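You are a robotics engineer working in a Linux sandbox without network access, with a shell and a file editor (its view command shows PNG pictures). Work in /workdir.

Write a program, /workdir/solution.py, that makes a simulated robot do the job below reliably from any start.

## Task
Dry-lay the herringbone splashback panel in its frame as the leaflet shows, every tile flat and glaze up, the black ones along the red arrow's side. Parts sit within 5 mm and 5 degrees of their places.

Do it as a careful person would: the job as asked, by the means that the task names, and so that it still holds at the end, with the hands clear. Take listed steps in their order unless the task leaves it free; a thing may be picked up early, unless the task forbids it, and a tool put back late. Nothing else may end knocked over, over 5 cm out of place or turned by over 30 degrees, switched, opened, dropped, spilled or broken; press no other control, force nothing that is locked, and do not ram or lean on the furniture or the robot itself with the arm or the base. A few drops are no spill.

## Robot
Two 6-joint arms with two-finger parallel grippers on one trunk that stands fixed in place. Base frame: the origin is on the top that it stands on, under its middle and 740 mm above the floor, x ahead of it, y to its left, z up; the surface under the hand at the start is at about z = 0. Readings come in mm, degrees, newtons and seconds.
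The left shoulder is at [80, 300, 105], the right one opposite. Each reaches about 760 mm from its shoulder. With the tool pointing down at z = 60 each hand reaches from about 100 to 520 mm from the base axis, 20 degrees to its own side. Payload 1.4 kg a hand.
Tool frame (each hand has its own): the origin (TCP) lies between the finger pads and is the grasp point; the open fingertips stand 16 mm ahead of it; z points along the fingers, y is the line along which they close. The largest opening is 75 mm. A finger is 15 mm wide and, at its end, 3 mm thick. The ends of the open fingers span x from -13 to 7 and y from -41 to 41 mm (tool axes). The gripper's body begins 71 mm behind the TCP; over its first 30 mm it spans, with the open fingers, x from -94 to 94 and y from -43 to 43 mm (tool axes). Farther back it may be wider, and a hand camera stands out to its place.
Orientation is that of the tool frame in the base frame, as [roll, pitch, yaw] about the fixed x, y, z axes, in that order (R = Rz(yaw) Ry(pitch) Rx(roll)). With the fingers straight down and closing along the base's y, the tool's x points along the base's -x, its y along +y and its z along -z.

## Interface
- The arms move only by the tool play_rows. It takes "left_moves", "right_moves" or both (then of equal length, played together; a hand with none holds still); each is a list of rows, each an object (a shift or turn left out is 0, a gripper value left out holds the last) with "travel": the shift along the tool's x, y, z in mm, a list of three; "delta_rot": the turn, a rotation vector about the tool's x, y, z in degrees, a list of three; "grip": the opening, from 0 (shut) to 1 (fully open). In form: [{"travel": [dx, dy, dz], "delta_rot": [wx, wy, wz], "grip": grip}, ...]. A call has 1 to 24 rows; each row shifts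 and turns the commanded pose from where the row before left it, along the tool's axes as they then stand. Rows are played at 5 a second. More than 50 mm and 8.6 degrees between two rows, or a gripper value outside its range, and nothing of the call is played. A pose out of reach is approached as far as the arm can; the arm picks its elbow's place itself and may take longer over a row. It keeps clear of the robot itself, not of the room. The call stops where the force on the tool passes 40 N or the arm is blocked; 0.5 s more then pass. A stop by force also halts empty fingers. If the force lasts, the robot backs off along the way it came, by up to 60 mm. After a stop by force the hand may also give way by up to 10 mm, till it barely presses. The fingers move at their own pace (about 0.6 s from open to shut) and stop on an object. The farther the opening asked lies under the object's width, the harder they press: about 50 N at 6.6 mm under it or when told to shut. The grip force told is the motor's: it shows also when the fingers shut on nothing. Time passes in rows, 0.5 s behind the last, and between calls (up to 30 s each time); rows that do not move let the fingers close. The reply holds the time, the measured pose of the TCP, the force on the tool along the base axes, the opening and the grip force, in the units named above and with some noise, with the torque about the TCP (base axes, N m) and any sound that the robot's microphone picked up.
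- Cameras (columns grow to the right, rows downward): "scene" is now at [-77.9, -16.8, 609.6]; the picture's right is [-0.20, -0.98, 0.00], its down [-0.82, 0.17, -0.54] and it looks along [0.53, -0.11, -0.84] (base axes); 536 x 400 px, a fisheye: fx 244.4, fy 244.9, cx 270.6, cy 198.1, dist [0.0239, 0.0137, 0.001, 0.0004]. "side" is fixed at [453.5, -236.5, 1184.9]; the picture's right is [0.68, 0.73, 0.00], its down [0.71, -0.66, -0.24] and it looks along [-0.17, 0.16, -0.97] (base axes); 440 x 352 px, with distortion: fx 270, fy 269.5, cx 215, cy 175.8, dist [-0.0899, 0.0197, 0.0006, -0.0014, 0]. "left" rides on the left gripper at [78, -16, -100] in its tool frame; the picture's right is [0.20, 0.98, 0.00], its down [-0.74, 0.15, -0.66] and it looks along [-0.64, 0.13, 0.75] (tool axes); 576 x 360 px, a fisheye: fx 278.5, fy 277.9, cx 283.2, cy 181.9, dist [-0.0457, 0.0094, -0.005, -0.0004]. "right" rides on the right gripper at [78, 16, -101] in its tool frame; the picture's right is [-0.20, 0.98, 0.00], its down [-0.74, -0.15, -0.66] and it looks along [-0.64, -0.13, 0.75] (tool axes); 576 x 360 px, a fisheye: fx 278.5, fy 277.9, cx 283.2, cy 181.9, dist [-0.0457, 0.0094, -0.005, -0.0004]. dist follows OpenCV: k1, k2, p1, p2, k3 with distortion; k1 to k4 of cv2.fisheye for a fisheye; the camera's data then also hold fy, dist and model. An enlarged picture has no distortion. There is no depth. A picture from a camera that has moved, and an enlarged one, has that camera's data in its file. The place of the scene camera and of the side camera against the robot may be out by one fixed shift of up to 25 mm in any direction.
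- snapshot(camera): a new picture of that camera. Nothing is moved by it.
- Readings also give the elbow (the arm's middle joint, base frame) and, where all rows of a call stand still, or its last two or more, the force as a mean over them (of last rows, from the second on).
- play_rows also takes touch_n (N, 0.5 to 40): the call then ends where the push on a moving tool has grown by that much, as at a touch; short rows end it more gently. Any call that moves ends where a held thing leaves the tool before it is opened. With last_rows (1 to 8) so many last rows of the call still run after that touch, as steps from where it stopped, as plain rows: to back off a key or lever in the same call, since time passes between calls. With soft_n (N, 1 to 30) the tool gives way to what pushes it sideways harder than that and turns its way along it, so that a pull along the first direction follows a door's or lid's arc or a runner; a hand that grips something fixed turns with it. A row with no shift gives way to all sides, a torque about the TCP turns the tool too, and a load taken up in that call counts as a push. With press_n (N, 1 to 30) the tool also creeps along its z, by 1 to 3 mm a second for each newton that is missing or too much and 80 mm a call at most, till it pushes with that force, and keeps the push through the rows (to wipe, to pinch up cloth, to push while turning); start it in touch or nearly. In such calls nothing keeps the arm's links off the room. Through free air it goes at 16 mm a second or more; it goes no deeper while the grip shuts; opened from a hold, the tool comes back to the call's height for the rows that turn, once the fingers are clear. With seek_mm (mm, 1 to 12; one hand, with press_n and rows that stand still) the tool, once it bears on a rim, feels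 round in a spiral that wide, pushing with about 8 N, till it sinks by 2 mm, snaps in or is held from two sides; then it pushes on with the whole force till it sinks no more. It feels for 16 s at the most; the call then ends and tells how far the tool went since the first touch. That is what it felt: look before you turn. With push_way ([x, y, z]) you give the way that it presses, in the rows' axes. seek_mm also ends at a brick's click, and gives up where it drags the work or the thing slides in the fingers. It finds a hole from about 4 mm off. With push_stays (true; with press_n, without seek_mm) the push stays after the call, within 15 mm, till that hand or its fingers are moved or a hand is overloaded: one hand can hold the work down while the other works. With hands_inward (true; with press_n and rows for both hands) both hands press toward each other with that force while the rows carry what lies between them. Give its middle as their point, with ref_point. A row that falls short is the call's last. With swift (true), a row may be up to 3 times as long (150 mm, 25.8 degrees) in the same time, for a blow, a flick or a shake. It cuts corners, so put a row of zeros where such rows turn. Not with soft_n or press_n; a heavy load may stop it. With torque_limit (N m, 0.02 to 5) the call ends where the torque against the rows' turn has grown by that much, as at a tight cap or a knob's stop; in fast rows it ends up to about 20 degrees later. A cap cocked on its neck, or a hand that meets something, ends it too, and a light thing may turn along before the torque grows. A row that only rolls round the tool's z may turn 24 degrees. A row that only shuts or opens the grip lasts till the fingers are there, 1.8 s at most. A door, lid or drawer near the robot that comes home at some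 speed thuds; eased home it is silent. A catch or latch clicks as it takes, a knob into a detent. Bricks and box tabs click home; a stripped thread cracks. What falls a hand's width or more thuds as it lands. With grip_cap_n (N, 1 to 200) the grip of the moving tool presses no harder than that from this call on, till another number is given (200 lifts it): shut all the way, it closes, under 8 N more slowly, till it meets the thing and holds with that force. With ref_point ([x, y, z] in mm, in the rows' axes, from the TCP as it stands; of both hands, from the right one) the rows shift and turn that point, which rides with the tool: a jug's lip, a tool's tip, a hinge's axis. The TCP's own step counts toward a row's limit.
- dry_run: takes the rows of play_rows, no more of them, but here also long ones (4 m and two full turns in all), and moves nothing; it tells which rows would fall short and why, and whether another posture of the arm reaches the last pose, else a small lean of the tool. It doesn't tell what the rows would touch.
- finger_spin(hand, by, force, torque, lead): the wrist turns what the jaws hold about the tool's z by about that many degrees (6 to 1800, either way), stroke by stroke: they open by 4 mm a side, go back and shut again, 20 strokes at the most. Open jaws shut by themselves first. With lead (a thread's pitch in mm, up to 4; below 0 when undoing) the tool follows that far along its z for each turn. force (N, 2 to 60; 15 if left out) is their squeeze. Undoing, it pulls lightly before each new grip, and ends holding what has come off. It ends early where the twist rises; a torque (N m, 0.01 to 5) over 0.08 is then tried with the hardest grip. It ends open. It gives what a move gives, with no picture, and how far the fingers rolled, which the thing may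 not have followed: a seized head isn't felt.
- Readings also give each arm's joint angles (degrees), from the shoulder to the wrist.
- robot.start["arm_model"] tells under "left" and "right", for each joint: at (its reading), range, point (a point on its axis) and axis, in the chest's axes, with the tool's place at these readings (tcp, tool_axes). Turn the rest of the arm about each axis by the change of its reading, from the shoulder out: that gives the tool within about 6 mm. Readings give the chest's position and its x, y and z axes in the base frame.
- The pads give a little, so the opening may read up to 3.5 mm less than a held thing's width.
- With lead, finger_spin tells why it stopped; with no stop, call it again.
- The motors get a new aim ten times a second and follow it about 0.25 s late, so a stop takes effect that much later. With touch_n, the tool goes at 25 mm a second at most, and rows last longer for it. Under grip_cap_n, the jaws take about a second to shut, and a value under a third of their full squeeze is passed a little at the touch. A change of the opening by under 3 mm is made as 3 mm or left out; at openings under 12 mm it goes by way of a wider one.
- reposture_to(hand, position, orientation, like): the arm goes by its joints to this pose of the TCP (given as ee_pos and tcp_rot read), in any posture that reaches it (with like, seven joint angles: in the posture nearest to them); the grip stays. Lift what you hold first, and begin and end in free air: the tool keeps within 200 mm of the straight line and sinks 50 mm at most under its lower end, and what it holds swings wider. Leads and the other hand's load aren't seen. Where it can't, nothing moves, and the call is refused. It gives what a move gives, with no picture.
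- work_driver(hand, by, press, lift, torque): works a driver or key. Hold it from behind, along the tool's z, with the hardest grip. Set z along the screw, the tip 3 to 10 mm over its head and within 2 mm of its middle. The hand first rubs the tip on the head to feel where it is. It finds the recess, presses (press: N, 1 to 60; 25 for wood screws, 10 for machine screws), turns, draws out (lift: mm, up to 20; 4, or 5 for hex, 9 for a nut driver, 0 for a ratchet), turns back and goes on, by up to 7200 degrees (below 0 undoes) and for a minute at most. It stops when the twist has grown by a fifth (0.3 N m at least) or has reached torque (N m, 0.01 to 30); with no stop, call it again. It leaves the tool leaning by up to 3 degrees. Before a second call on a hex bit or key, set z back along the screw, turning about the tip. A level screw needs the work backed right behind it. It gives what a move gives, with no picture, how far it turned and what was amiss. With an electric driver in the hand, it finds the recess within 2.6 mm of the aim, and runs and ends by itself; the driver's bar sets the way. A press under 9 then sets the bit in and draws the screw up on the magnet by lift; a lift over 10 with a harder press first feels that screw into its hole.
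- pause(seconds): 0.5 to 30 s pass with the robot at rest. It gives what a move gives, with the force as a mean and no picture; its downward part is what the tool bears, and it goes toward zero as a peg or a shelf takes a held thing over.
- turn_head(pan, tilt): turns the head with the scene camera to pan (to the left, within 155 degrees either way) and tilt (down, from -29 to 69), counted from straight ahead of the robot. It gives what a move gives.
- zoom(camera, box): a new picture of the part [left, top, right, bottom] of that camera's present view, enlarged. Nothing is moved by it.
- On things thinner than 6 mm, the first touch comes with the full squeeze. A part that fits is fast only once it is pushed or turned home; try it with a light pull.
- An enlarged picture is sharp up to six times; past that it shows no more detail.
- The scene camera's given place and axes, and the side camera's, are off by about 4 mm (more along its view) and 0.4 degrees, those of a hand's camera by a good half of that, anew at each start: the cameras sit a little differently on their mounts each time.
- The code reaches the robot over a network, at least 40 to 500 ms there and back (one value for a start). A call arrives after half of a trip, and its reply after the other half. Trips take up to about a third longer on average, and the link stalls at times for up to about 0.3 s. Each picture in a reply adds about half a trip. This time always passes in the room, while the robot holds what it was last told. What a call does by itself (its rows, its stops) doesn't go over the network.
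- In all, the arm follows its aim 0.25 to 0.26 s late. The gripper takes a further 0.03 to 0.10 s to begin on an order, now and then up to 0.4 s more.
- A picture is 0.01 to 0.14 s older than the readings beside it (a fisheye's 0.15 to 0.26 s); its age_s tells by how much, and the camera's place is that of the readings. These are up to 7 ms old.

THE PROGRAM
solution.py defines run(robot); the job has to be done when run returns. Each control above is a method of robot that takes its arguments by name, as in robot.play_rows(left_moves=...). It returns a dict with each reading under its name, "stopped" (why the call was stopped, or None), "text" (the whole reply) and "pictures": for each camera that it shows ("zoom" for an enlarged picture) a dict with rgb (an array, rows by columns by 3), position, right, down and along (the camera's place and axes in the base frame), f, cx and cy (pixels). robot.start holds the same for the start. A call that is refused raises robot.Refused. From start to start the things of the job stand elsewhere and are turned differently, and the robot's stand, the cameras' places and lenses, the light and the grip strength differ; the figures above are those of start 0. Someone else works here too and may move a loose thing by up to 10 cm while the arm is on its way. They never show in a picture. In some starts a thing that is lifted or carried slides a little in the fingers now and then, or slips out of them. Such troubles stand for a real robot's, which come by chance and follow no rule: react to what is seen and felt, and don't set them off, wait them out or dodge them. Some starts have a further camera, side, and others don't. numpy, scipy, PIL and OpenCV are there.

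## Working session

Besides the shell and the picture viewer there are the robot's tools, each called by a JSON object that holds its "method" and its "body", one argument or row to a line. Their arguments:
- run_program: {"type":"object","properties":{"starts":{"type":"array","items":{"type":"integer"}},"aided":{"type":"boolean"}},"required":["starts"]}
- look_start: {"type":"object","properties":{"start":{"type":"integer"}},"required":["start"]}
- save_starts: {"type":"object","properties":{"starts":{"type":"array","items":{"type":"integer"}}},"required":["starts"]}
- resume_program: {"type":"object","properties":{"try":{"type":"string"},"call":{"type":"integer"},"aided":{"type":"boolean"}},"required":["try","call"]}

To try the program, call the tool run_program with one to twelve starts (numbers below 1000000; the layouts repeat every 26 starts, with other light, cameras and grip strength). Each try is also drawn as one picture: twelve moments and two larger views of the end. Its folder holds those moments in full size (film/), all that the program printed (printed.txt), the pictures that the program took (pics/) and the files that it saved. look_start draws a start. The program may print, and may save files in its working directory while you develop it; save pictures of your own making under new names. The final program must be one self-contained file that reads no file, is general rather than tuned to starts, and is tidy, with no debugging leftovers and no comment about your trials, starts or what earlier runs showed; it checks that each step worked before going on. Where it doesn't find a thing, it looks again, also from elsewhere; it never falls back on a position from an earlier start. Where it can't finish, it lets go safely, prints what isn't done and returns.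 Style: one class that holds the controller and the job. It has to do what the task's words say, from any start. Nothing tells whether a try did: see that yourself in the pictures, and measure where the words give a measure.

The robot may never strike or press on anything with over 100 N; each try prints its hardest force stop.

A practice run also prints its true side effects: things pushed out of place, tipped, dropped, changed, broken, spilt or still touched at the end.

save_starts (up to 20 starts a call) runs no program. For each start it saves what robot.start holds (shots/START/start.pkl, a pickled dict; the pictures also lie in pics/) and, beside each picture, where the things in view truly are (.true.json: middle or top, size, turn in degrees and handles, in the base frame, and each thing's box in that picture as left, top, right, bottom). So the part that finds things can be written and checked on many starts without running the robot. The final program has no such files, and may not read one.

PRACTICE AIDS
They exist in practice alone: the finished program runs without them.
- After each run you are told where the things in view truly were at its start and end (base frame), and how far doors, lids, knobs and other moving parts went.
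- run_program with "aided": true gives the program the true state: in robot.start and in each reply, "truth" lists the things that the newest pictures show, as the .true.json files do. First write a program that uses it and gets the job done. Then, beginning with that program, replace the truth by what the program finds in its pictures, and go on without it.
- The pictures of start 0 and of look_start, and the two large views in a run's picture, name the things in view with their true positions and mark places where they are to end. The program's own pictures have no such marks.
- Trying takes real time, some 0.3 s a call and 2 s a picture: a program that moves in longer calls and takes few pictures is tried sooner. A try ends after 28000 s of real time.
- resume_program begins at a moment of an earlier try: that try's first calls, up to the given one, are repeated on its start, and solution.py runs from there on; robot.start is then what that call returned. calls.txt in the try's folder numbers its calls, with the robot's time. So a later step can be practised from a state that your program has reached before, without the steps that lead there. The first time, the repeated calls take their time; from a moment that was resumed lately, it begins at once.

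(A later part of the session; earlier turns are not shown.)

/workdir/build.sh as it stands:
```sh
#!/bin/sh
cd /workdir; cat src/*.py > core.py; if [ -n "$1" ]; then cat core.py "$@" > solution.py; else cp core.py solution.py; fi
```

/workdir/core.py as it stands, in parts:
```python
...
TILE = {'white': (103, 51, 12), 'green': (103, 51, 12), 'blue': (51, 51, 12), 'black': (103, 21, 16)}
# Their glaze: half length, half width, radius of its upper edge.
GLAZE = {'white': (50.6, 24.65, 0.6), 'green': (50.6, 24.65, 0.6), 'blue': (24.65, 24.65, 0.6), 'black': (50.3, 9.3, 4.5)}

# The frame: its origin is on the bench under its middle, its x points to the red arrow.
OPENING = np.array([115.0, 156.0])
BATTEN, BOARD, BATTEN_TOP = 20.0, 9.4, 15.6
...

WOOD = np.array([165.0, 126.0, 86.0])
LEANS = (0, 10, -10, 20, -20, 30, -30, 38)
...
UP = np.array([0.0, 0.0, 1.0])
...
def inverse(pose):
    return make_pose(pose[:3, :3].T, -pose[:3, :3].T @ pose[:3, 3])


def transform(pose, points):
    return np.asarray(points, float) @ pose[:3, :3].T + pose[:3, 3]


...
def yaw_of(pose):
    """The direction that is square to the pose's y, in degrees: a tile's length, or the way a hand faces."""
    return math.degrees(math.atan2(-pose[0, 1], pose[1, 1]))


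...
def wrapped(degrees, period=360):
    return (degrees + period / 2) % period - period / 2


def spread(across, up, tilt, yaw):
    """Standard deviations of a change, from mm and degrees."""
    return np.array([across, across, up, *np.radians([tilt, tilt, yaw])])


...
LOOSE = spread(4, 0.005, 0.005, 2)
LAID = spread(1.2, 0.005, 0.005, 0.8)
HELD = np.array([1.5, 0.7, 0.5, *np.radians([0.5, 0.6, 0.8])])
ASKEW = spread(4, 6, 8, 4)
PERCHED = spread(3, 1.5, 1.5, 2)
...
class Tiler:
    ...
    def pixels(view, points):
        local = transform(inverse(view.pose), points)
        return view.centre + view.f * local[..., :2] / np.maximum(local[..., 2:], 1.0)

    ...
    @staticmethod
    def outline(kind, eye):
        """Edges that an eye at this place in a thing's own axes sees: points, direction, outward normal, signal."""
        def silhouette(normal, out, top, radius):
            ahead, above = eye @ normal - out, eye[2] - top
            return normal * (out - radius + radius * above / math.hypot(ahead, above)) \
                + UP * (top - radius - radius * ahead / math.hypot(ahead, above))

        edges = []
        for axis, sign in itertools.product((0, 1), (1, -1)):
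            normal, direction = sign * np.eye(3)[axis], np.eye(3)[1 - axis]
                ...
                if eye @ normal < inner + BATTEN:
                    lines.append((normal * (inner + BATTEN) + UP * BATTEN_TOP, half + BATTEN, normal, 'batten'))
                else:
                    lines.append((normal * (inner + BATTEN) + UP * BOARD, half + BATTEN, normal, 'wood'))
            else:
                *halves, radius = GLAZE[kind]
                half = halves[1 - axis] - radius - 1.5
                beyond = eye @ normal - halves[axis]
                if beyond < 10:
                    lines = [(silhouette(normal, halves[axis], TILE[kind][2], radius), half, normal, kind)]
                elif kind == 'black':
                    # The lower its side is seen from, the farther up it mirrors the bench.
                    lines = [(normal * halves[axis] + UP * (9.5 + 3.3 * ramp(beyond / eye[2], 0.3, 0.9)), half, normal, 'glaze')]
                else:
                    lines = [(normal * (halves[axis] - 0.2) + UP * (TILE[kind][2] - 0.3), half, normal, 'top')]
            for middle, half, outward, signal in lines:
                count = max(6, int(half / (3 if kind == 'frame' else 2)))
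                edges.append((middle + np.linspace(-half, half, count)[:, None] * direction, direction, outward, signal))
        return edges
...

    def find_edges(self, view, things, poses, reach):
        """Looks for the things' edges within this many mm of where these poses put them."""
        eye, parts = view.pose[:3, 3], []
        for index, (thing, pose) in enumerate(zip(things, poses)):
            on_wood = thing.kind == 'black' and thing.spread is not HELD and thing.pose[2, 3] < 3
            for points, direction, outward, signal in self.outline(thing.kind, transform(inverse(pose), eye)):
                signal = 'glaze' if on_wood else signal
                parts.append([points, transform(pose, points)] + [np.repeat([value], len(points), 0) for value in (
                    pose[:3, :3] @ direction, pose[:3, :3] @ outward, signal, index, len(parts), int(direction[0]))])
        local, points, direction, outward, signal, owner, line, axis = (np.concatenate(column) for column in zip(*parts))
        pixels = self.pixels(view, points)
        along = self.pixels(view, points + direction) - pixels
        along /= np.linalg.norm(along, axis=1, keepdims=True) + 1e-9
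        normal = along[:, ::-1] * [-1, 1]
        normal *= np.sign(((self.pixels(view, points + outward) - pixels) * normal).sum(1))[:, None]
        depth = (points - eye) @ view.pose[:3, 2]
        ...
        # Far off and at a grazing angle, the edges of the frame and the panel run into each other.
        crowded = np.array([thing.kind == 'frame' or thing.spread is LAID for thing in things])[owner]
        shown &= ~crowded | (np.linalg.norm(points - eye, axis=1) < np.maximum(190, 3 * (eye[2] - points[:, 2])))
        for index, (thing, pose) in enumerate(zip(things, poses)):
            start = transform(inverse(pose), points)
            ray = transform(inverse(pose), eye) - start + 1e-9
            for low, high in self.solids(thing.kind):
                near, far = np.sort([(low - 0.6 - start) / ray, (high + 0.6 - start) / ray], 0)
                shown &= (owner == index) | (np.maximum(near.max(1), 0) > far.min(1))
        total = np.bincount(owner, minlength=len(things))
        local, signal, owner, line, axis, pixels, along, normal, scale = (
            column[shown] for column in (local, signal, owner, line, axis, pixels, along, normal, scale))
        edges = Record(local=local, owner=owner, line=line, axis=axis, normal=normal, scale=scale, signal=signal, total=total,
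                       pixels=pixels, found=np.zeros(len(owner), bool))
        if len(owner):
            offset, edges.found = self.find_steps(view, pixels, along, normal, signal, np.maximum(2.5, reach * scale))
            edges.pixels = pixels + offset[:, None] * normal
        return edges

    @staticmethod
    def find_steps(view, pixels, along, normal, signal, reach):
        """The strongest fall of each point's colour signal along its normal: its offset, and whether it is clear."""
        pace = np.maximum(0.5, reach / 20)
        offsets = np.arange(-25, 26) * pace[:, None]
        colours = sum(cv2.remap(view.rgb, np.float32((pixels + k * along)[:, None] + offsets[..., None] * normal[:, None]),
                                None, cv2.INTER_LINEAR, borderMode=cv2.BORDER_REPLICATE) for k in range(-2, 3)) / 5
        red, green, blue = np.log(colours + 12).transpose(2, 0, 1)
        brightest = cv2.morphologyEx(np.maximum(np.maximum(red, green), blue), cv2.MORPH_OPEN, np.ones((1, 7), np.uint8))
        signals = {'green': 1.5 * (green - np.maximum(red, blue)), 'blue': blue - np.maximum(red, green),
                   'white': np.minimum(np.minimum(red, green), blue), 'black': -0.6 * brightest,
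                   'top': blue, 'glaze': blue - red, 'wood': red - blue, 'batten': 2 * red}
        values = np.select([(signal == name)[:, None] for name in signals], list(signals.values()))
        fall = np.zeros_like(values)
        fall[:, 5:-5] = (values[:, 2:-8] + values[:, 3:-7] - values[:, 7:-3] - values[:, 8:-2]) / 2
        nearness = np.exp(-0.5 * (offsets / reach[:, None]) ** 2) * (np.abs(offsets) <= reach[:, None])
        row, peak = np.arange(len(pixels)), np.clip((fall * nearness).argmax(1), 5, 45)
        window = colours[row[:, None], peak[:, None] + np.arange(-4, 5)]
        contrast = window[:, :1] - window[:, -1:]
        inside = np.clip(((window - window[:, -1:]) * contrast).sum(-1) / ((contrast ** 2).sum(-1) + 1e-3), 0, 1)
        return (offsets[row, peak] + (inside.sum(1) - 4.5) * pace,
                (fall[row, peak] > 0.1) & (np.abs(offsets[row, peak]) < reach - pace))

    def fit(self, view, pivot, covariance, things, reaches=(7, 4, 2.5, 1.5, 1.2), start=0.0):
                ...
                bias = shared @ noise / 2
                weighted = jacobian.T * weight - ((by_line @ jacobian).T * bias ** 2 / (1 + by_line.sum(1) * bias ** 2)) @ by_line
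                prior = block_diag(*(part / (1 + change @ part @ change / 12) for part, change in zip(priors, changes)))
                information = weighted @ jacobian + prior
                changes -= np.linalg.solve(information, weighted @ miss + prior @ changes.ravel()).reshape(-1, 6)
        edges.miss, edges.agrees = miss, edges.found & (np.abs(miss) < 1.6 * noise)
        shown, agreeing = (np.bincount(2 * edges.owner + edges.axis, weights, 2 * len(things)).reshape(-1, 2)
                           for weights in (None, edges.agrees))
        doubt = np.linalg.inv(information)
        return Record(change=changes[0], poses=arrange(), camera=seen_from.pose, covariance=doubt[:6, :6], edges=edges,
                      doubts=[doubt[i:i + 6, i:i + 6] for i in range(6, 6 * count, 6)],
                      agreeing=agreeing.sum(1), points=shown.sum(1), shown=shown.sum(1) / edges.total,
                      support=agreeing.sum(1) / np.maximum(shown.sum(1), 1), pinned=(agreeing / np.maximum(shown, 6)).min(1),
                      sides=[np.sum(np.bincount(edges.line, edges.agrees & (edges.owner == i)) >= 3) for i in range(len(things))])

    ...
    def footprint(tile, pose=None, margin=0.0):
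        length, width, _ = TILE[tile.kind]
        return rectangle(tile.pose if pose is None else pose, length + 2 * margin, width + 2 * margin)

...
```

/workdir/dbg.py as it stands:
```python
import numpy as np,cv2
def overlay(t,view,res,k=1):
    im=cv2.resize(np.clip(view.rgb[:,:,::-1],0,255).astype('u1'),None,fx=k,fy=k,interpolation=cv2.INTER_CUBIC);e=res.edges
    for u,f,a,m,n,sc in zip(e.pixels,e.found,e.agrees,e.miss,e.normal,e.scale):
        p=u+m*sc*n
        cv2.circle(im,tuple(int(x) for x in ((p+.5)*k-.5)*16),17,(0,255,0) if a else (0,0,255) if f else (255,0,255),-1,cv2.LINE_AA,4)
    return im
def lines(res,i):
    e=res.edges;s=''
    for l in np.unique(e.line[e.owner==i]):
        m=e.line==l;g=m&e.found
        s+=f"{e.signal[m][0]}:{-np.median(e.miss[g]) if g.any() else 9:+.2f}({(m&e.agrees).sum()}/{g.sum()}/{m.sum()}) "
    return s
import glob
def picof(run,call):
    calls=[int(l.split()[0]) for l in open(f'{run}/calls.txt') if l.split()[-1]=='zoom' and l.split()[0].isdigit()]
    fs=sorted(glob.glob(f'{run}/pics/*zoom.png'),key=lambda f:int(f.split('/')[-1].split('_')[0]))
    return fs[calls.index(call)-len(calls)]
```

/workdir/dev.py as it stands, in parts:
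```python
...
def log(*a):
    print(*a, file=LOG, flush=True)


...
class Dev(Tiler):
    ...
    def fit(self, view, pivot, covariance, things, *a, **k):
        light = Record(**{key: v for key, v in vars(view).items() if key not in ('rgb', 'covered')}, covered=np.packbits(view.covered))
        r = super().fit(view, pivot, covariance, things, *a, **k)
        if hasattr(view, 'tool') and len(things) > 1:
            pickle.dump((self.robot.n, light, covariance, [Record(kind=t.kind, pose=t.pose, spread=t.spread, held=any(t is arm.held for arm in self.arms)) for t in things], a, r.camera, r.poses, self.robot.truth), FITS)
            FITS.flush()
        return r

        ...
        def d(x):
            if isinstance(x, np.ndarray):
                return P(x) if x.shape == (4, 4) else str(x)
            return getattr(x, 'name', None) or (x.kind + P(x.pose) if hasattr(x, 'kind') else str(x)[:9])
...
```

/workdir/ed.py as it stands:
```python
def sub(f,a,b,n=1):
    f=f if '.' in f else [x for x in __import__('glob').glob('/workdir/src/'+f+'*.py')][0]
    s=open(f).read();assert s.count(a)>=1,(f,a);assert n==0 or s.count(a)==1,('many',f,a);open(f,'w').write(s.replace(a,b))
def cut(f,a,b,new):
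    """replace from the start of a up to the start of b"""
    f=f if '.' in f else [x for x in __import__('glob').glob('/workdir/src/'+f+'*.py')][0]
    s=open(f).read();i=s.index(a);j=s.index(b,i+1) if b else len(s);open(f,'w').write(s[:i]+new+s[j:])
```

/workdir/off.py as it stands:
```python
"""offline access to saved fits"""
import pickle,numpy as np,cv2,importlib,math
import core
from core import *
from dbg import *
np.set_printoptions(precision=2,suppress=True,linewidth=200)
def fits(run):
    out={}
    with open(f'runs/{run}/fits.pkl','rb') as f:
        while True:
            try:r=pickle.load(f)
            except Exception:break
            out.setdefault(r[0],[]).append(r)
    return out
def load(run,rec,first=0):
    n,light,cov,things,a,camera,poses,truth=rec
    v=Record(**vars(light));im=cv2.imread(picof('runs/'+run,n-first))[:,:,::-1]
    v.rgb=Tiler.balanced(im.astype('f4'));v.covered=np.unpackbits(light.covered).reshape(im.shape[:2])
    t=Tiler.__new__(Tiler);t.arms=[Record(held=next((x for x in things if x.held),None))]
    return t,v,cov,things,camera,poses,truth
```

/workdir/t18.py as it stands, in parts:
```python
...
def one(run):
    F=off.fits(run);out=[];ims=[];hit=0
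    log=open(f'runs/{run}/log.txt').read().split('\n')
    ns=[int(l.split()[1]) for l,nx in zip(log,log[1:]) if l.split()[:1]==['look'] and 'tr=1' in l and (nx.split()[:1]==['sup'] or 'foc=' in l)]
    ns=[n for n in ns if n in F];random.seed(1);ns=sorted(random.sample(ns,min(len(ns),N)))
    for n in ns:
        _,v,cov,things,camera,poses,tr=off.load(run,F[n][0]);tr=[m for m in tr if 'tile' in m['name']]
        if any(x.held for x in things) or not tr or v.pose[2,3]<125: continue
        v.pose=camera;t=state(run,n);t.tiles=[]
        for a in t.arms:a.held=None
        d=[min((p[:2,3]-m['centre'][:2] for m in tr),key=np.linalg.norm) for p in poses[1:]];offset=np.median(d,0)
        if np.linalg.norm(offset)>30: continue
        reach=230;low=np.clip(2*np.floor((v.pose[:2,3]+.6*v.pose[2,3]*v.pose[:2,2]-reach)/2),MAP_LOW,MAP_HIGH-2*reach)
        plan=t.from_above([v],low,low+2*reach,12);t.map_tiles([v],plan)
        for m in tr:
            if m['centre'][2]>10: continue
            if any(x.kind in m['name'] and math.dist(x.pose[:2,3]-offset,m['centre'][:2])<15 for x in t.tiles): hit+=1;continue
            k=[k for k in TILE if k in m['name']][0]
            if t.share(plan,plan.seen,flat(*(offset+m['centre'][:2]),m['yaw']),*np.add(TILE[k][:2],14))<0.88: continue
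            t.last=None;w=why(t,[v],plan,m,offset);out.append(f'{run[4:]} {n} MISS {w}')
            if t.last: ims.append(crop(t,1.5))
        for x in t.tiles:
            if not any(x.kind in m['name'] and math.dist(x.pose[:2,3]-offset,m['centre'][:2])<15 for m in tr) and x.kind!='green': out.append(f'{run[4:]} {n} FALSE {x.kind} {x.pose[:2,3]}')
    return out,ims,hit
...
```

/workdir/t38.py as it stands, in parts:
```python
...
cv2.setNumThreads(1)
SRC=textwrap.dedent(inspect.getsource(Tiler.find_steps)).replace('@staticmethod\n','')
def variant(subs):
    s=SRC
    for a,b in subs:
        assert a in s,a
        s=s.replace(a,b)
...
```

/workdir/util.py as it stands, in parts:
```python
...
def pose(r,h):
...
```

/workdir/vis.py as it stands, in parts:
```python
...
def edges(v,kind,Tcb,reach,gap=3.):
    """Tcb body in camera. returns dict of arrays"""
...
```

View /workdir/pics/z.png

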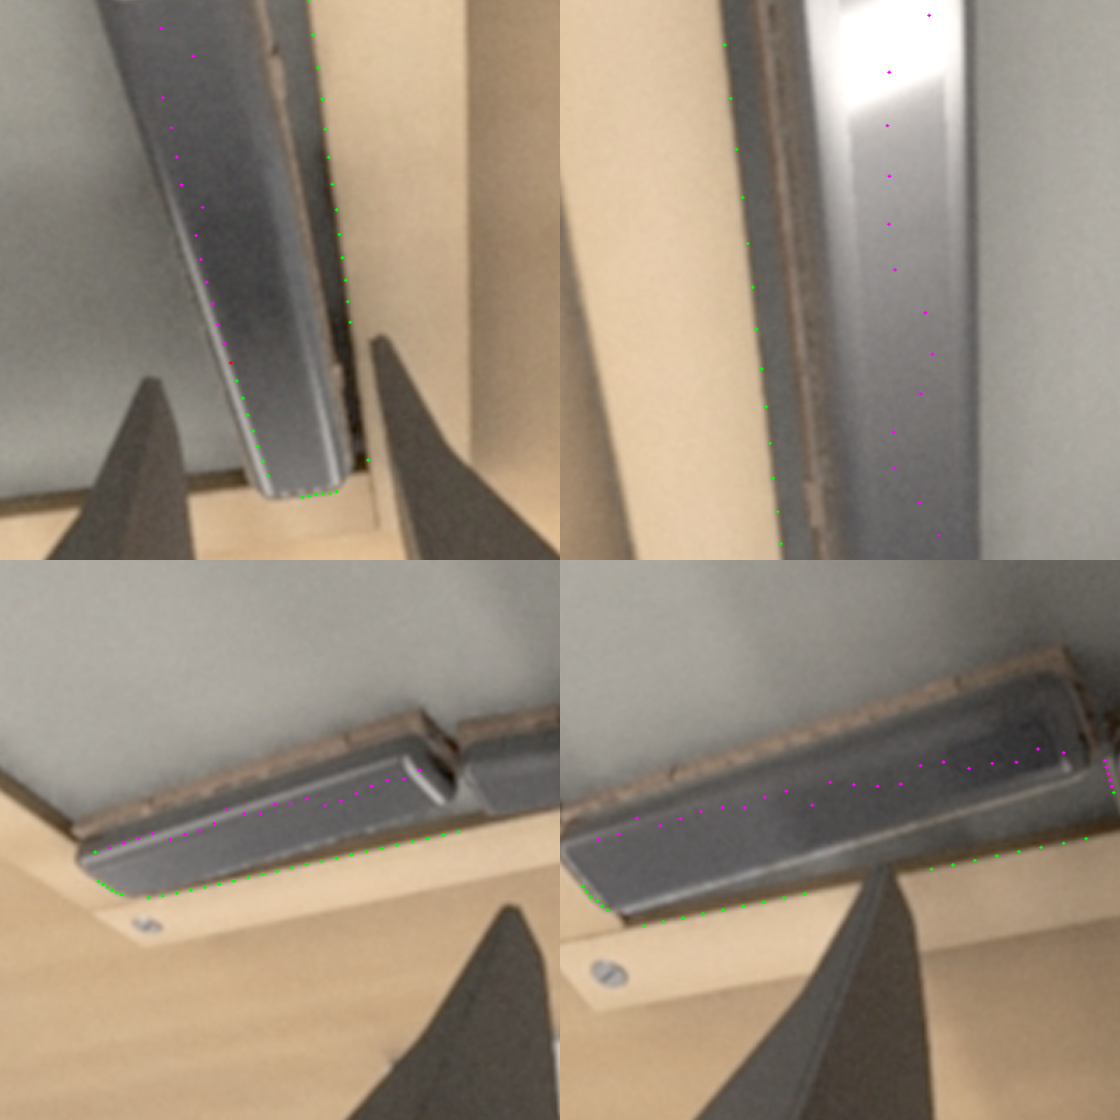

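```bash
cd /workdir && cat > t41.py <<'E'
"""enlarged laid pencils: first look after laying and a later side look"""
import off,sys,re,glob
from off import *
ims=[]
for run in sys.argv[1:]:
    F=fits(run);L=open(f'runs/{run}/log.txt').read().split('\n')
    ns=[int(b.split()[1]) for a,b in zip(L,L[1:]) if a.split()[:1]==['inspect'] and 'black' in a][:3]
    row=[]
    for n in (ns[1],ns[2],None):
        if n is None:
            for n in sorted(F):
                th=[x for x in F[n][0][3] if x.kind=='black' and x.pose[2,3]>5 and not x.held]
                if n>ns[2] and len(th)==3:
                    e=transform(inverse(F[n][0][3][0].pose),F[n][0][5][:3,3]);f=F[n][0][3][0].pose[:3,0]@F[n][0][5][:3,2]
                    if -60<e[0]<70 and f>.3 and abs(e[1])<120: break
        t,v,cov,things,camera,poses,tr=load(run,F[n][0]);v.pose=camera
        idx=[i for i,x in enumerate(things) if x.kind=='black' and x.pose[2,3]>5 and not x.held]
        i=min(idx,key=lambda i:np.linalg.norm(t.pixels(v,poses[i][:3,3])-288)) if n not in ns else min(idx,key=lambda i:math.dist(poses[i][:2,3],v.tool[:2,3]))
        ends=t.pixels(v,transform(poses[i],[[-60,0,8],[60,0,8]]));c=ends.mean(0);d=ends[1]-ends[0];k=420/np.linalg.norm(d)
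        M=cv2.getRotationMatrix2D(tuple(c),math.degrees(math.atan2(d[1],d[0])),k);M[:,2]+=np.array([230,85])-c
        row.append(cv2.warpAffine(np.uint8(255*(np.clip(v.rgb[:,:,::-1],0,255)/255)**0.8),M,(460,170),flags=cv2.INTER_CUBIC))
        cv2.putText(row[-1],f'{run[9:]} {n} {transform(inverse(poses[i]),camera[:3,3]).round()}',(3,14),0,.45,(0,255,255))
    ims.append(np.hstack(row))
cv2.imwrite('pics/z.png',np.vstack(ims))
E
python t41.py 034_start6 034_start19 034_start21 034_start24 034_start29 034_start34 034_start42 034_start50
```

```text
(no output)
```

View /workdir/pics/z.png

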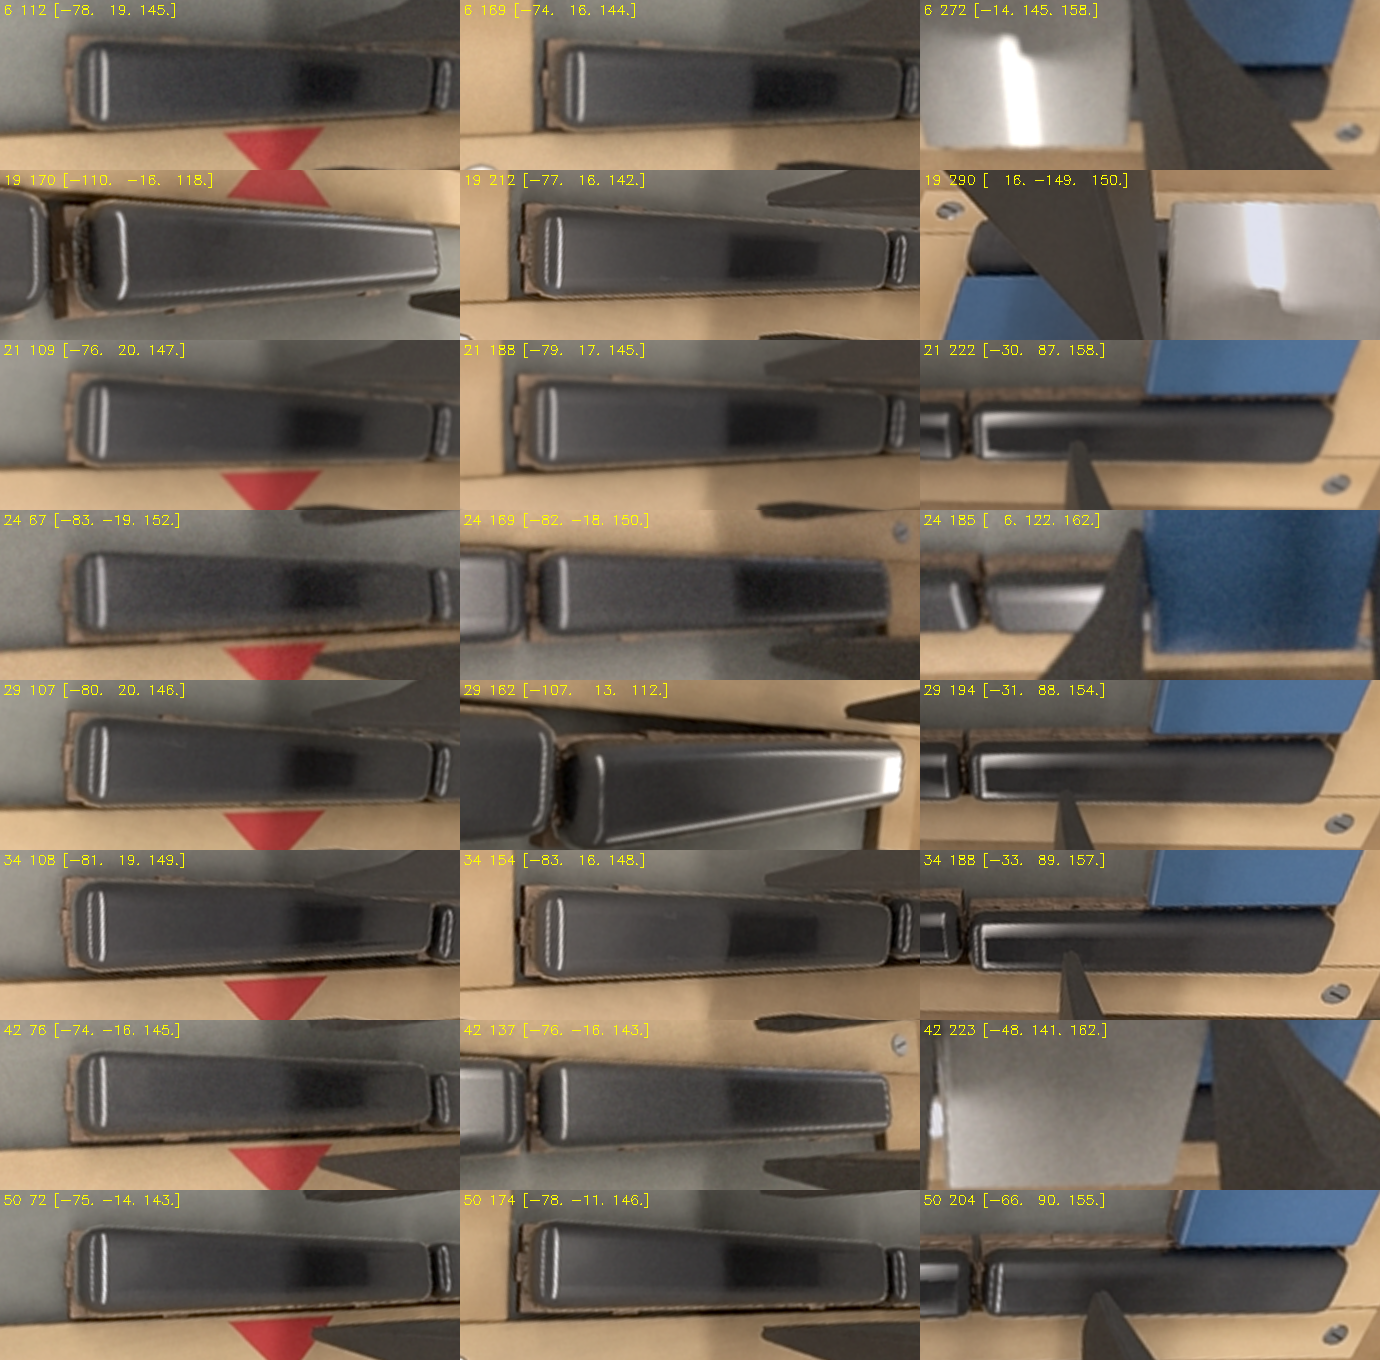

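```bash
cd /workdir && cp -r src src_ctx8 && cat ed.py && cat > e8.py <<'E'
from ed import *
sub('c','''    def outline(kind, eye):
        """Edges that an eye at this place in a thing's own axes sees: points, direction, outward normal, signal."""''',
'''    def outline(kind, eye, ground):
        """Edges that an eye at this place in a thing's own axes sees: points, direction, outward normal, signal."""''')
sub('c','''                if beyond < 10:
                    lines = [(silhouette(normal, halves[axis], TILE[kind][2], radius), half, normal, kind)]
                elif kind == 'black':''','''                if kind == 'black' and ground == 'board' and beyond > 4:
                    lines = [(normal * (halves[axis] + FOOT[axis]) + UP * FOOT[2], half, normal, 'glaze')]
                elif beyond < 10:
                    signal = 'glaze' if kind == 'black' and ground == 'wood' else kind
                    lines = [(silhouette(normal, halves[axis], TILE[kind][2], radius), half, normal, signal)]
                elif kind == 'black':''')
sub('a','''
# The frame: its origin''','''# Where a black tile's glaze meets its bare foot: beyond the half length, beyond the half width, height.
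FOOT = [0.5, 0.5, 6.5]

# The frame: its origin''')
sub('c','''        for index, (thing, pose) in enumerate(zip(things, poses)):
            on_wood = thing.kind == 'black' and thing.spread is not HELD and thing.pose[2, 3] < 3
            for points, direction, outward, signal in self.outline(thing.kind, transform(inverse(pose), eye)):
                signal = 'glaze' if on_wood else signal
''','''        grounds = np.array([self.ground(thing) for thing in things])
        for index, (thing, pose) in enumerate(zip(things, poses)):
            for points, direction, outward, signal in self.outline(thing.kind, transform(inverse(pose), eye), grounds[index]):
''')
sub('c','''        for index, (thing, pose) in enumerate(zip(things, poses)):
            start = transform(inverse(pose), points)
''','''        # In the frame, a black tile does not stand out from another tile or from the dark gap along a batten.
        dark = (np.array([thing.kind == 'black' for thing in things]) & (grounds == 'board'))[owner]
        if dark.any():
            behind = eye + (points - eye) * (BATTEN_TOP - eye[2]) / (points[:, 2:] - eye[2])
            past_batten = (np.abs(transform(inverse(self.frame.pose), behind)[:, :2]) - OPENING).max(1)
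            shown &= ~dark | (past_batten < -8) | (past_batten > 3)
        for index, (thing, pose) in enumerate(zip(things, poses)):
            start = transform(inverse(pose), points)
            nearest = np.where(dark & (signal == 'black') & (thing.kind != 'frame'), -1, 0)
''')
sub('c','(np.maximum(near.max(1), 0) > far.min(1))','(np.maximum(near.max(1), nearest) > far.min(1))')
sub('c','''            offset, edges.found = self.find_steps(view, pixels, along, normal, signal, np.maximum(2.5, reach * scale))''',
'''            grooved = np.array([GROOVED[ground] for ground in grounds])[owner, None]
            offset, edges.found = self.find_steps(view, pixels, along, normal, signal, grooved, np.maximum(2.5, reach * scale))''')
sub('c','''    def find_steps(view, pixels, along, normal, signal, reach):''','''    def find_steps(view, pixels, along, normal, signal, grooved, reach):''')
sub('c','''{'green': 1.5 * (green - np.maximum(red, blue)), 'blue': blue - np.maximum(red, green),
''','''{'green': 1.5 * (green - np.maximum(red, blue)) + grooved * green, 'blue': blue - np.maximum(red, green) + grooved * blue,
''')
sub('a','''WOOD = np.array''','''# By what a tile is above: how much a fall in brightness, as into a groove, counts toward its edge beside a fall in colour.
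GROOVED = {'wood': 0.0, 'air': 0.3, 'board': 0.6}
WOOD = np.array''')
sub('c','''    def find_edges(self''','''    @staticmethod
    def ground(thing):
        return 'air' if thing.spread is HELD else 'board' if thing.pose[2, 3] > 3 else 'wood'

    def find_edges(self''')
sub('c','''        doubt = np.linalg.inv(information)
''','''        doubt, by_axis = np.linalg.inv(information), agreeing / np.maximum(shown, 6)
        # The ends of a black tile in the frame are mostly hidden.
        pinned = np.where(rounded & [self.ground(thing) == 'board' for thing in things], by_axis[:, 1], by_axis.min(1))
''')
sub('c','pinned=(agreeing / np.maximum(shown, 6)).min(1),','pinned=pinned,')
E
python e8.py && ./build.sh dev.py && cat > t42.py <<'E'
"""laid pencils against truth"""
import off,sys,glob,random
from off import *
from multiprocessing import Pool
cv2.setNumThreads(1)
def prep(run,rec):
    t,v,cov,things,camera,poses,tr=load(run,rec)
    for x in things: x.spread=next((s for s in (LOOSE,LAID,HELD,ASKEW,PERCHED) if s.shape==x.spread.shape and np.allclose(s,x.spread)),x.spread)
    t.frame=things[0]
    return t,v,cov,things,camera,poses,tr
def near(tr,kind,p,r=32):
    m=min([m for m in tr if kind in m['name'] and 'tile' in m['name']],key=lambda m:math.dist(m['centre'][:2],p[:2,3]),default=None)
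    return m if m and math.dist(m['centre'][:2],p[:2,3])<r else None
def offset(F):
    d=[]
    for n in F:
        _,_,_,things,_,_,poses,tr=F[n][0]
        for x,p in zip(things,poses):
            if x.kind=='white' and not x.held and 8<p[2,3]<11 and (inverse(things[0].pose)@p)[0,3]>20 and (m:=near(tr,'white',p)): d.append(p[:2,3]-m['centre'][:2])
    return np.median(d,0) if d else None
def one(run):
    F=fits(run);o=offset(F);out=[];random.seed(1)
    if o is None: return out
    ns=[n for n in sorted(F) if any(x.kind=='black' and 8<x.pose[2,3]<11 and not x.held for x in F[n][0][3])]
    early=[n for n in ns if sum(x.kind not in('black','frame') and 8<x.pose[2,3]<11 and not x.held for x in F[n][0][3])<5]
    for n in random.sample(early,min(len(early),22))+random.sample(ns,8):
        t,v,cov,things,camera,poses,tr=prep(run,F[n][0])
        idx=[i for i,x in enumerate(things) if x.kind=='black' and 8<x.pose[2,3]<11 and not x.held]
        for i in idx: things[i].spread=spread(3,.005,.005,3)
        r=t.fit(v,v.tool,cov,things)
        for i in idx:
            m=near(tr,'black',r.poses[i])
            if not m or r.points[i]<12: continue
            d=things[0].pose[:2,:2].T@(r.poses[i][:2,3]-o-m['centre'][:2]);eye=transform(inverse(things[0].pose),r.camera[:3,3])-(inverse(things[0].pose)@r.poses[i])[:3,3]
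            e=r.edges;mine=e.owner==i
            out.append(dict(run=run,n=n,d=d,yaw=wrapped(yaw_of(r.poses[i])-m['yaw'],180),eye=eye,sup=r.support[i],pin=r.pinned[i],pts=r.points[i],
               foot=(mine&(e.axis==1)&(e.signal=='glaze')).sum(),sil=(mine&(e.axis==1)&(e.signal=='black')).sum(),xy=r.poses[i][:2,3].round(),ends=(mine&(e.axis==0)&e.agrees).sum()))
    return out
if __name__=='__main__':
    runs=[r.split('/')[1] for r in sorted(glob.glob('runs/03[04]_*'))]
    with Pool(2) as p: R=sum(p.map(one,runs,1),[])
    pickle.dump(R,open('t42.pkl','wb'))
E
cat > t43.py <<'E'
import pickle,numpy as np
np.set_printoptions(precision=2,suppress=True,linewidth=200)
R=pickle.load(open('t42.pkl','rb'))
for name,f in (('top,batten side',lambda r:r['eye'][0]>-13 and r['eye'][0]<40),('far batten side',lambda r:r['eye'][0]>=40),('top,inner',lambda r:-40<r['eye'][0]<=-13),('side foot',lambda r:-110<r['eye'][0]<=-40 and r['foot']>10),('far foot',lambda r:r['eye'][0]<=-110 and r['foot']>10),('side hemmed',lambda r:r['eye'][0]<=-40 and r['foot']<=10)):
    a=[r for r in R if f(r) and r['foot']+r['sil']>=12]
    if not a: continue
    q=lambda k,p=(2,10,50,90,98):np.percentile([k(r) for r in a],p)
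    print(f'{name:16}',len(a),'x',q(lambda r:r['d'][0]),'y',q(lambda r:r['d'][1]),'yaw',q(lambda r:r['yaw'],(2,10,90,98)),'sup',q(lambda r:r['sup'],(2,10,50)))
print([(r['run'][4:],r['n'],r['d'].round(1),round(r['yaw'],1),round(r['sup'],2),r['eye'].round(),int(r['pts'])) for r in R if (abs(r['d'][0])>2.8 or abs(r['yaw'])>2.8) and r['sup']>.6][:14])
E
time python t42.py; python t43.py
```

```text
def sub(f,a,b,n=1):
    f=f if '.' in f else [x for x in __import__('glob').glob('/workdir/src/'+f+'*.py')][0]
    s=open(f).read();assert s.count(a)>=1,(f,a);assert n==0 or s.count(a)==1,('many',f,a);open(f,'w').write(s.replace(a,b))
def cut(f,a,b,new):
    """replace from the start of a up to the start of b"""
    f=f if '.' in f else [x for x in __import__('glob').glob('/workdir/src/'+f+'*.py')][0]
    s=open(f).read();i=s.index(a);j=s.index(b,i+1) if b else len(s);open(f,'w').write(s[:i]+new+s[j:])
top,batten side  62 x [-1.68 -0.15  0.61  1.46  1.9 ] y [-3.05 -1.41  0.15  1.17  2.73] yaw [-1.43 -1.01  0.57  2.27] sup [0.06 0.47 0.96]
far batten side  33 x [-1.18 -0.77 -0.06  1.43  6.79] y [-2.48 -1.59 -0.17  2.44  3.27] yaw [-0.99 -0.69  0.16  1.5 ] sup [0.53 0.72 1.  ]
top,inner        95 x [-0.75 -0.38  0.91  1.53  2.63] y [-1.66 -0.72  0.77  2.02  4.19] yaw [-1.15 -0.84  0.87  2.  ] sup [0.07 0.19 0.54]
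side foot        75 x [-1.01 -0.2   0.86  1.72  2.04] y [-4.04 -2.56  0.03  1.34  2.48] yaw [-1.55 -0.89  0.36  0.74] sup [0.51 0.76 1.  ]
far foot         138 x [-1.23 -0.77  0.23  0.93  1.55] y [-3.6  -2.42  0.09  2.17  3.58] yaw [-0.72 -0.45  0.4   0.58] sup [0.64 0.9  0.98]
side hemmed      201 x [-2.   -1.23 -0.4   0.69  1.28] y [-4.64 -2.86 -0.33  2.3   3.99] yaw [-1.28 -0.56  0.8   1.39] sup [0.71 0.78 1.  ]
[('start14', 330, array([-6.8,  0.5]), -2.0, np.float64(0.88), array([-235.,  103.,   92.]), 17), ('start25', 580, array([-3. , -1.9]), -0.1, np.float64(1.0), array([-265., -111.,  102.]), 14), ('start9', 161, array([3. , 1.2]), 1.6, np.float64(0.61), array([-18.,  78., 147.]), 28), ('start9', 350, array([4.1, 1.2]), 2.1, np.float64(0.85), array([-57., 125., 137.]), 13), ('start15', 844, array([15.1, -1.2]), -0.0, np.float64(0.75), array([ 60., -17., 148.]), 24), ('start17', 616, array([-3.9,  2.6]), 0.6, np.float64(1.0), array([-202., -228.,  100.]), 22), ('start24', 591, array([-3. ,  4.4]), 4.1, np.float64(0.89), array([-265., -131.,   87.]), 36), ('start24', 676, array([-8.4,  2.5]), -3.9, np.float64(1.0), array([-268.,  107.,  136.]), 12)]
real	0m58.573s
user	1m53.438s
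sys	0m0.870s
```

```bash
cd /workdir && python - <<'E'
from ed import *
sub('c',"UP * FOOT[2], half, normal, 'glaze')]","UP * FOOT[2], half, normal, 'foot')]")
sub('c',"'top': blue, 'glaze': blue - red,","'top': blue, 'glaze': blue - red, 'foot': blue - red - 0.4 * brightest,")
sub('a',"FOOT = [0.5, 0.5, 6.5]","FOOT = [0.5, 0.0, 6.5]")
E
./build.sh dev.py; sed -i "s/e.signal=='glaze'/e.signal=='foot'/" t42.py; python t42.py; python t43.py | cut -c1-900
```

```text
top,batten side  62 x [-1.68 -0.15  0.61  1.44  1.9 ] y [-3.05 -1.41  0.15  1.29  2.74] yaw [-1.41 -1.01  0.57  2.28] sup [0.06 0.47 0.96]
far batten side  33 x [-1.1  -0.77 -0.06  1.43  6.79] y [-2.49 -1.59 -0.17  2.42  3.27] yaw [-0.99 -0.69  0.16  1.5 ] sup [0.53 0.72 1.  ]
top,inner        96 x [-2.31 -0.82  0.37  0.87  1.3 ] y [-1.77 -0.74  0.74  2.28  4.26] yaw [-1.23 -0.7   0.39  0.84] sup [0.52 0.75 1.  ]
side foot        69 x [-0.99 -0.31  0.7   1.45  2.04] y [-3.67 -2.52 -0.01  1.36  2.42] yaw [-1.65 -0.88  0.38  0.9 ] sup [0.56 0.83 1.  ]
far foot         140 x [-1.41 -0.93  0.01  0.77  1.42] y [-3.35 -2.29  0.13  2.    3.43] yaw [-0.65 -0.4   0.45  0.59] sup [0.76 0.93 1.  ]
side hemmed      200 x [-2.56 -1.32 -0.52  0.54  1.25] y [-4.63 -2.6  -0.35  2.16  3.88] yaw [-1.3  -0.56  0.65  1.34] sup [0.72 0.85 1.  ]
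[('start14', 330, array([-6.8,  0.5]), -2.0, np.float64(0.88), array([-235.,  103.,   92.]), 17), ('start25', 580, array([-3. , -1.9]), -0.1, np.float64(1.0), array([-265., -111.,  102.]), 14), ('start15', 844, array([15.1, -1.2]), -0.0, np.float64(0.75), array([ 60., -17., 148.]), 24), ('start17', 616, array([-3.9,  2.6]), 0.6, np.float64(1.0), array([-202., -228.,  100.]), 22), ('start24', 591, array([-2.7,  4.3]), 3.5, np.float64(1.0), array([-265., -131.,   87.]), 36), ('start24', 676, array([-8.4,  2.5]), -3.9, np.float64(1.0), array([-268.,  107.,  136.]), 12), ('start50', 647, array([-3.3,  4.2]), 3.0, np.float64(0.91), array([-245., -125.,   81.]), 34)]
```

```bash
cd /workdir && python - <<'E'
from ed import *
sub('t42.py',"ends=(mine&(e.axis==0)&e.agrees).sum()))","ends=(mine&(e.axis==0)&e.agrees).sum(),ef=(mine&(e.axis==0)&e.agrees&(e.signal=='foot')).sum(),es=(mine&(e.axis==0)&e.agrees&(e.signal=='black')).sum()))")
E
python t42.py; cat >> t43.py <<'E'
for name,f in (('foot only',lambda r:r['ef']>=4 and r['es']==0),('sil only',lambda r:r['es']>=4 and r['ef']==0),('both',lambda r:r['es']>=4 and r['ef']>=4),('none',lambda r:r['ends']==0)):
  for nm,g in (('near',lambda r:np.linalg.norm(r['eye'])<200),('far',lambda r:np.linalg.norm(r['eye'])>=200)):
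    a=[r['d'][1]*np.sign(r['eye'][1]) for r in R if f(r) and g(r)]
    if a: print(name,nm,len(a),np.percentile(a,(2,10,50,90,98)))
E
python t43.py | tail -8
```

```text
foot only near 20 [-2.5  -2.33 -1.08  0.69  0.77]
foot only far 21 [-2.2  -1.45 -0.98  0.36  0.4 ]
sil only near 66 [-1.7  -1.25  0.09  2.51  4.21]
sil only far 80 [-4.23 -0.92  0.39  1.46  3.33]
both near 30 [-1.74 -1.45 -0.42  0.43  0.97]
both far 5 [-0.86 -0.82 -0.4  -0.15 -0.11]
none near 140 [-4.53 -2.49 -0.26  1.94  3.1 ]
none far 230 [-3.66 -2.5  -0.11  2.42  3.85]
```

```bash
cd /workdir && python - <<'E'
from ed import *
sub('c',"normal * (halves[axis] + FOOT[axis]) + UP * FOOT[2]","normal * halves[axis] + UP * FOOT_HEIGHT")
cut('a',"# Where a black tile's glaze","\n# The frame: its origin","FOOT_HEIGHT = 6.5\n")
sub('a',"radius of its upper edge.\n","radius of its upper edge. It ends above a bare foot.\n")
E
./build.sh dev.py; cat > t44.py <<'E'
"""two-view 6-DOF fit of laid pencils"""
from t42 import *
def one(run):
    F=fits(run);o=offset(F);out=[];L=open(f'runs/{run}/log.txt').read().split('\n')
    ns=[int(b.split()[1]) for a,b in zip(L,L[1:]) if a.split()[:1]==['inspect'] and 'black' in a][:3]
    for n in ns:
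        t,v,cov,things,camera,poses,tr=prep(run,F[n][0])
        i=min([i for i,x in enumerate(things) if x.kind=='black'],key=lambda i:math.dist(poses[i][:2,3],v.tool[:2,3]))
        if things[i].pose[2,3]<8: continue
        things[i].spread=ASKEW;r=t.fit(v,v.tool,cov,things);p,doubt,s1=r.poses[i],r.doubts[i],r.support[i];k=0
        up1=t.footprint(things[i],p)[:,2].max()-BOARD
        for m in sorted(F):
            if m<=n: continue
            th=F[m][0][3];j=[j for j,x in enumerate(th) if x.kind=='black' and not x.held and math.dist(x.pose[:2,3],p[:2,3])<12]
            eye=transform(inverse(th[0].pose),F[m][0][5][:3,3])-(inverse(th[0].pose)@p)[:3,3]
            if not j or not(-150<eye[0]<-50 and abs(eye[1])<130): continue
            t,v,cov,things2,camera,poses,tr=prep(run,F[m][0]);j=j[0]
            things2[j].pose,things2[j].spread=p,2*doubt
            r2=t.fit(v,v.tool,cov,things2);e=r2.edges
            if ((e.owner==j)&(e.signal=='foot')&(e.axis==1)).sum()<18: continue
            q=r2.poses[j];ends=transform(q,[[-51,0,0],[51,0,0]])[:,2]-BOARD
            out.append((run[4:],n,m,round(s1,2),round(up1,1),round(r2.support[j],2),ends.round(1),round(t.footprint(things2[j],q)[:,2].max()-BOARD,1)));k+=1
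            if k==2: break
    return out
if __name__=='__main__':
    runs=[r.split('/')[1] for r in sorted(glob.glob('runs/03[04]_*'))]
    with Pool(2) as p: R=sum(p.map(one,runs,1),[])
    print(len(R),'up1',np.percentile([r[4] for r in R],[10,50,90,100]),'ends',np.percentile([r[6].max() for r in R],[0,10,50,90,100]),'up2',np.percentile([r[7] for r in R],[0,10,50,90,100]))
    for r in R:
        if r[6].max()>2.2: print(r)
E
python t44.py | sed 's/np.float64//g'
```

```text
95 up1 [0.   0.7  1.86 6.7 ] ends [-1.6  -0.5   0.5   4.28  8.9 ] up2 [-1.1   0.2   1.1   5.02  9.3 ]
('start11', 45, 181, (0.91), (0.7), (1.0), array([ 3.4, -0.2]), (3.8))
('start12', 51, 146, (1.0), (1.3), (1.0), array([4.6, 0.6]), (5.3))
('start13', 45, 306, (1.0), (0.5), (0.85), array([5.7, 0.8]), (6.1))
('start14', 54, 177, (1.0), (3.0), (1.0), array([6.9, 1.3]), (7.2))
('start14', 54, 179, (1.0), (3.0), (0.84), array([3.7, 0.4]), (3.9))
('start25', 49, 182, (1.0), (0.4), (1.0), array([ 3.5, -0.9]), (3.5))
('start25', 78, 296, (1.0), (0.8), (1.0), array([3.1, 2. ]), (3.4))
('start25', 78, 315, (1.0), (0.8), (0.76), array([-0.1,  3.8]), (4.0))
('start4', 85, 298, (1.0), (0.6), (1.0), array([2.9, 2.8]), (3.1))
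('start4', 85, 695, (1.0), (0.6), (1.0), array([0.9, 3.5]), (3.8))
('start7', 109, 317, (0.68), (-0.1), (0.96), array([ 3.3, -3.9]), (3.5))
('start8', 46, 213, (0.97), (1.4), (0.88), array([6.9, 1. ]), (7.1))
('start9', 99, 330, (1.0), (-0.1), (0.58), array([8.9, 0. ]), (9.3))
('start15', 155, 563, (0.85), (3.9), (0.29), array([  6. , -12.1]), (6.4))
('start17', 106, 380, (0.89), (0.3), (1.0), array([3.1, 0.2]), (3.3))
('start21', 109, 303, (1.0), (1.1), (0.65), array([ 4.7, -0.8]), (5.5))
('start29', 107, 271, (1.0), (0.2), (1.0), array([2. , 2.4]), (3.0))
('start29', 162, 299, (0.5), (1.7), (1.0), array([ 4.7, -4.9]), (4.9))
('start34', 154, 313, (1.0), (0.2), (1.0), array([4.9, 0.7]), (5.2))
('start42', 48, 261, (1.0), (1.0), (0.81), array([ 2.4, -0.7]), (2.5))
('start42', 76, 261, (0.96), (1.1), (0.73), array([2.6, 5.1]), (5.1))
('start6', 43, 352, (1.0), (1.8), (1.0), array([ 2.8, -0.2]), (3.0))
```

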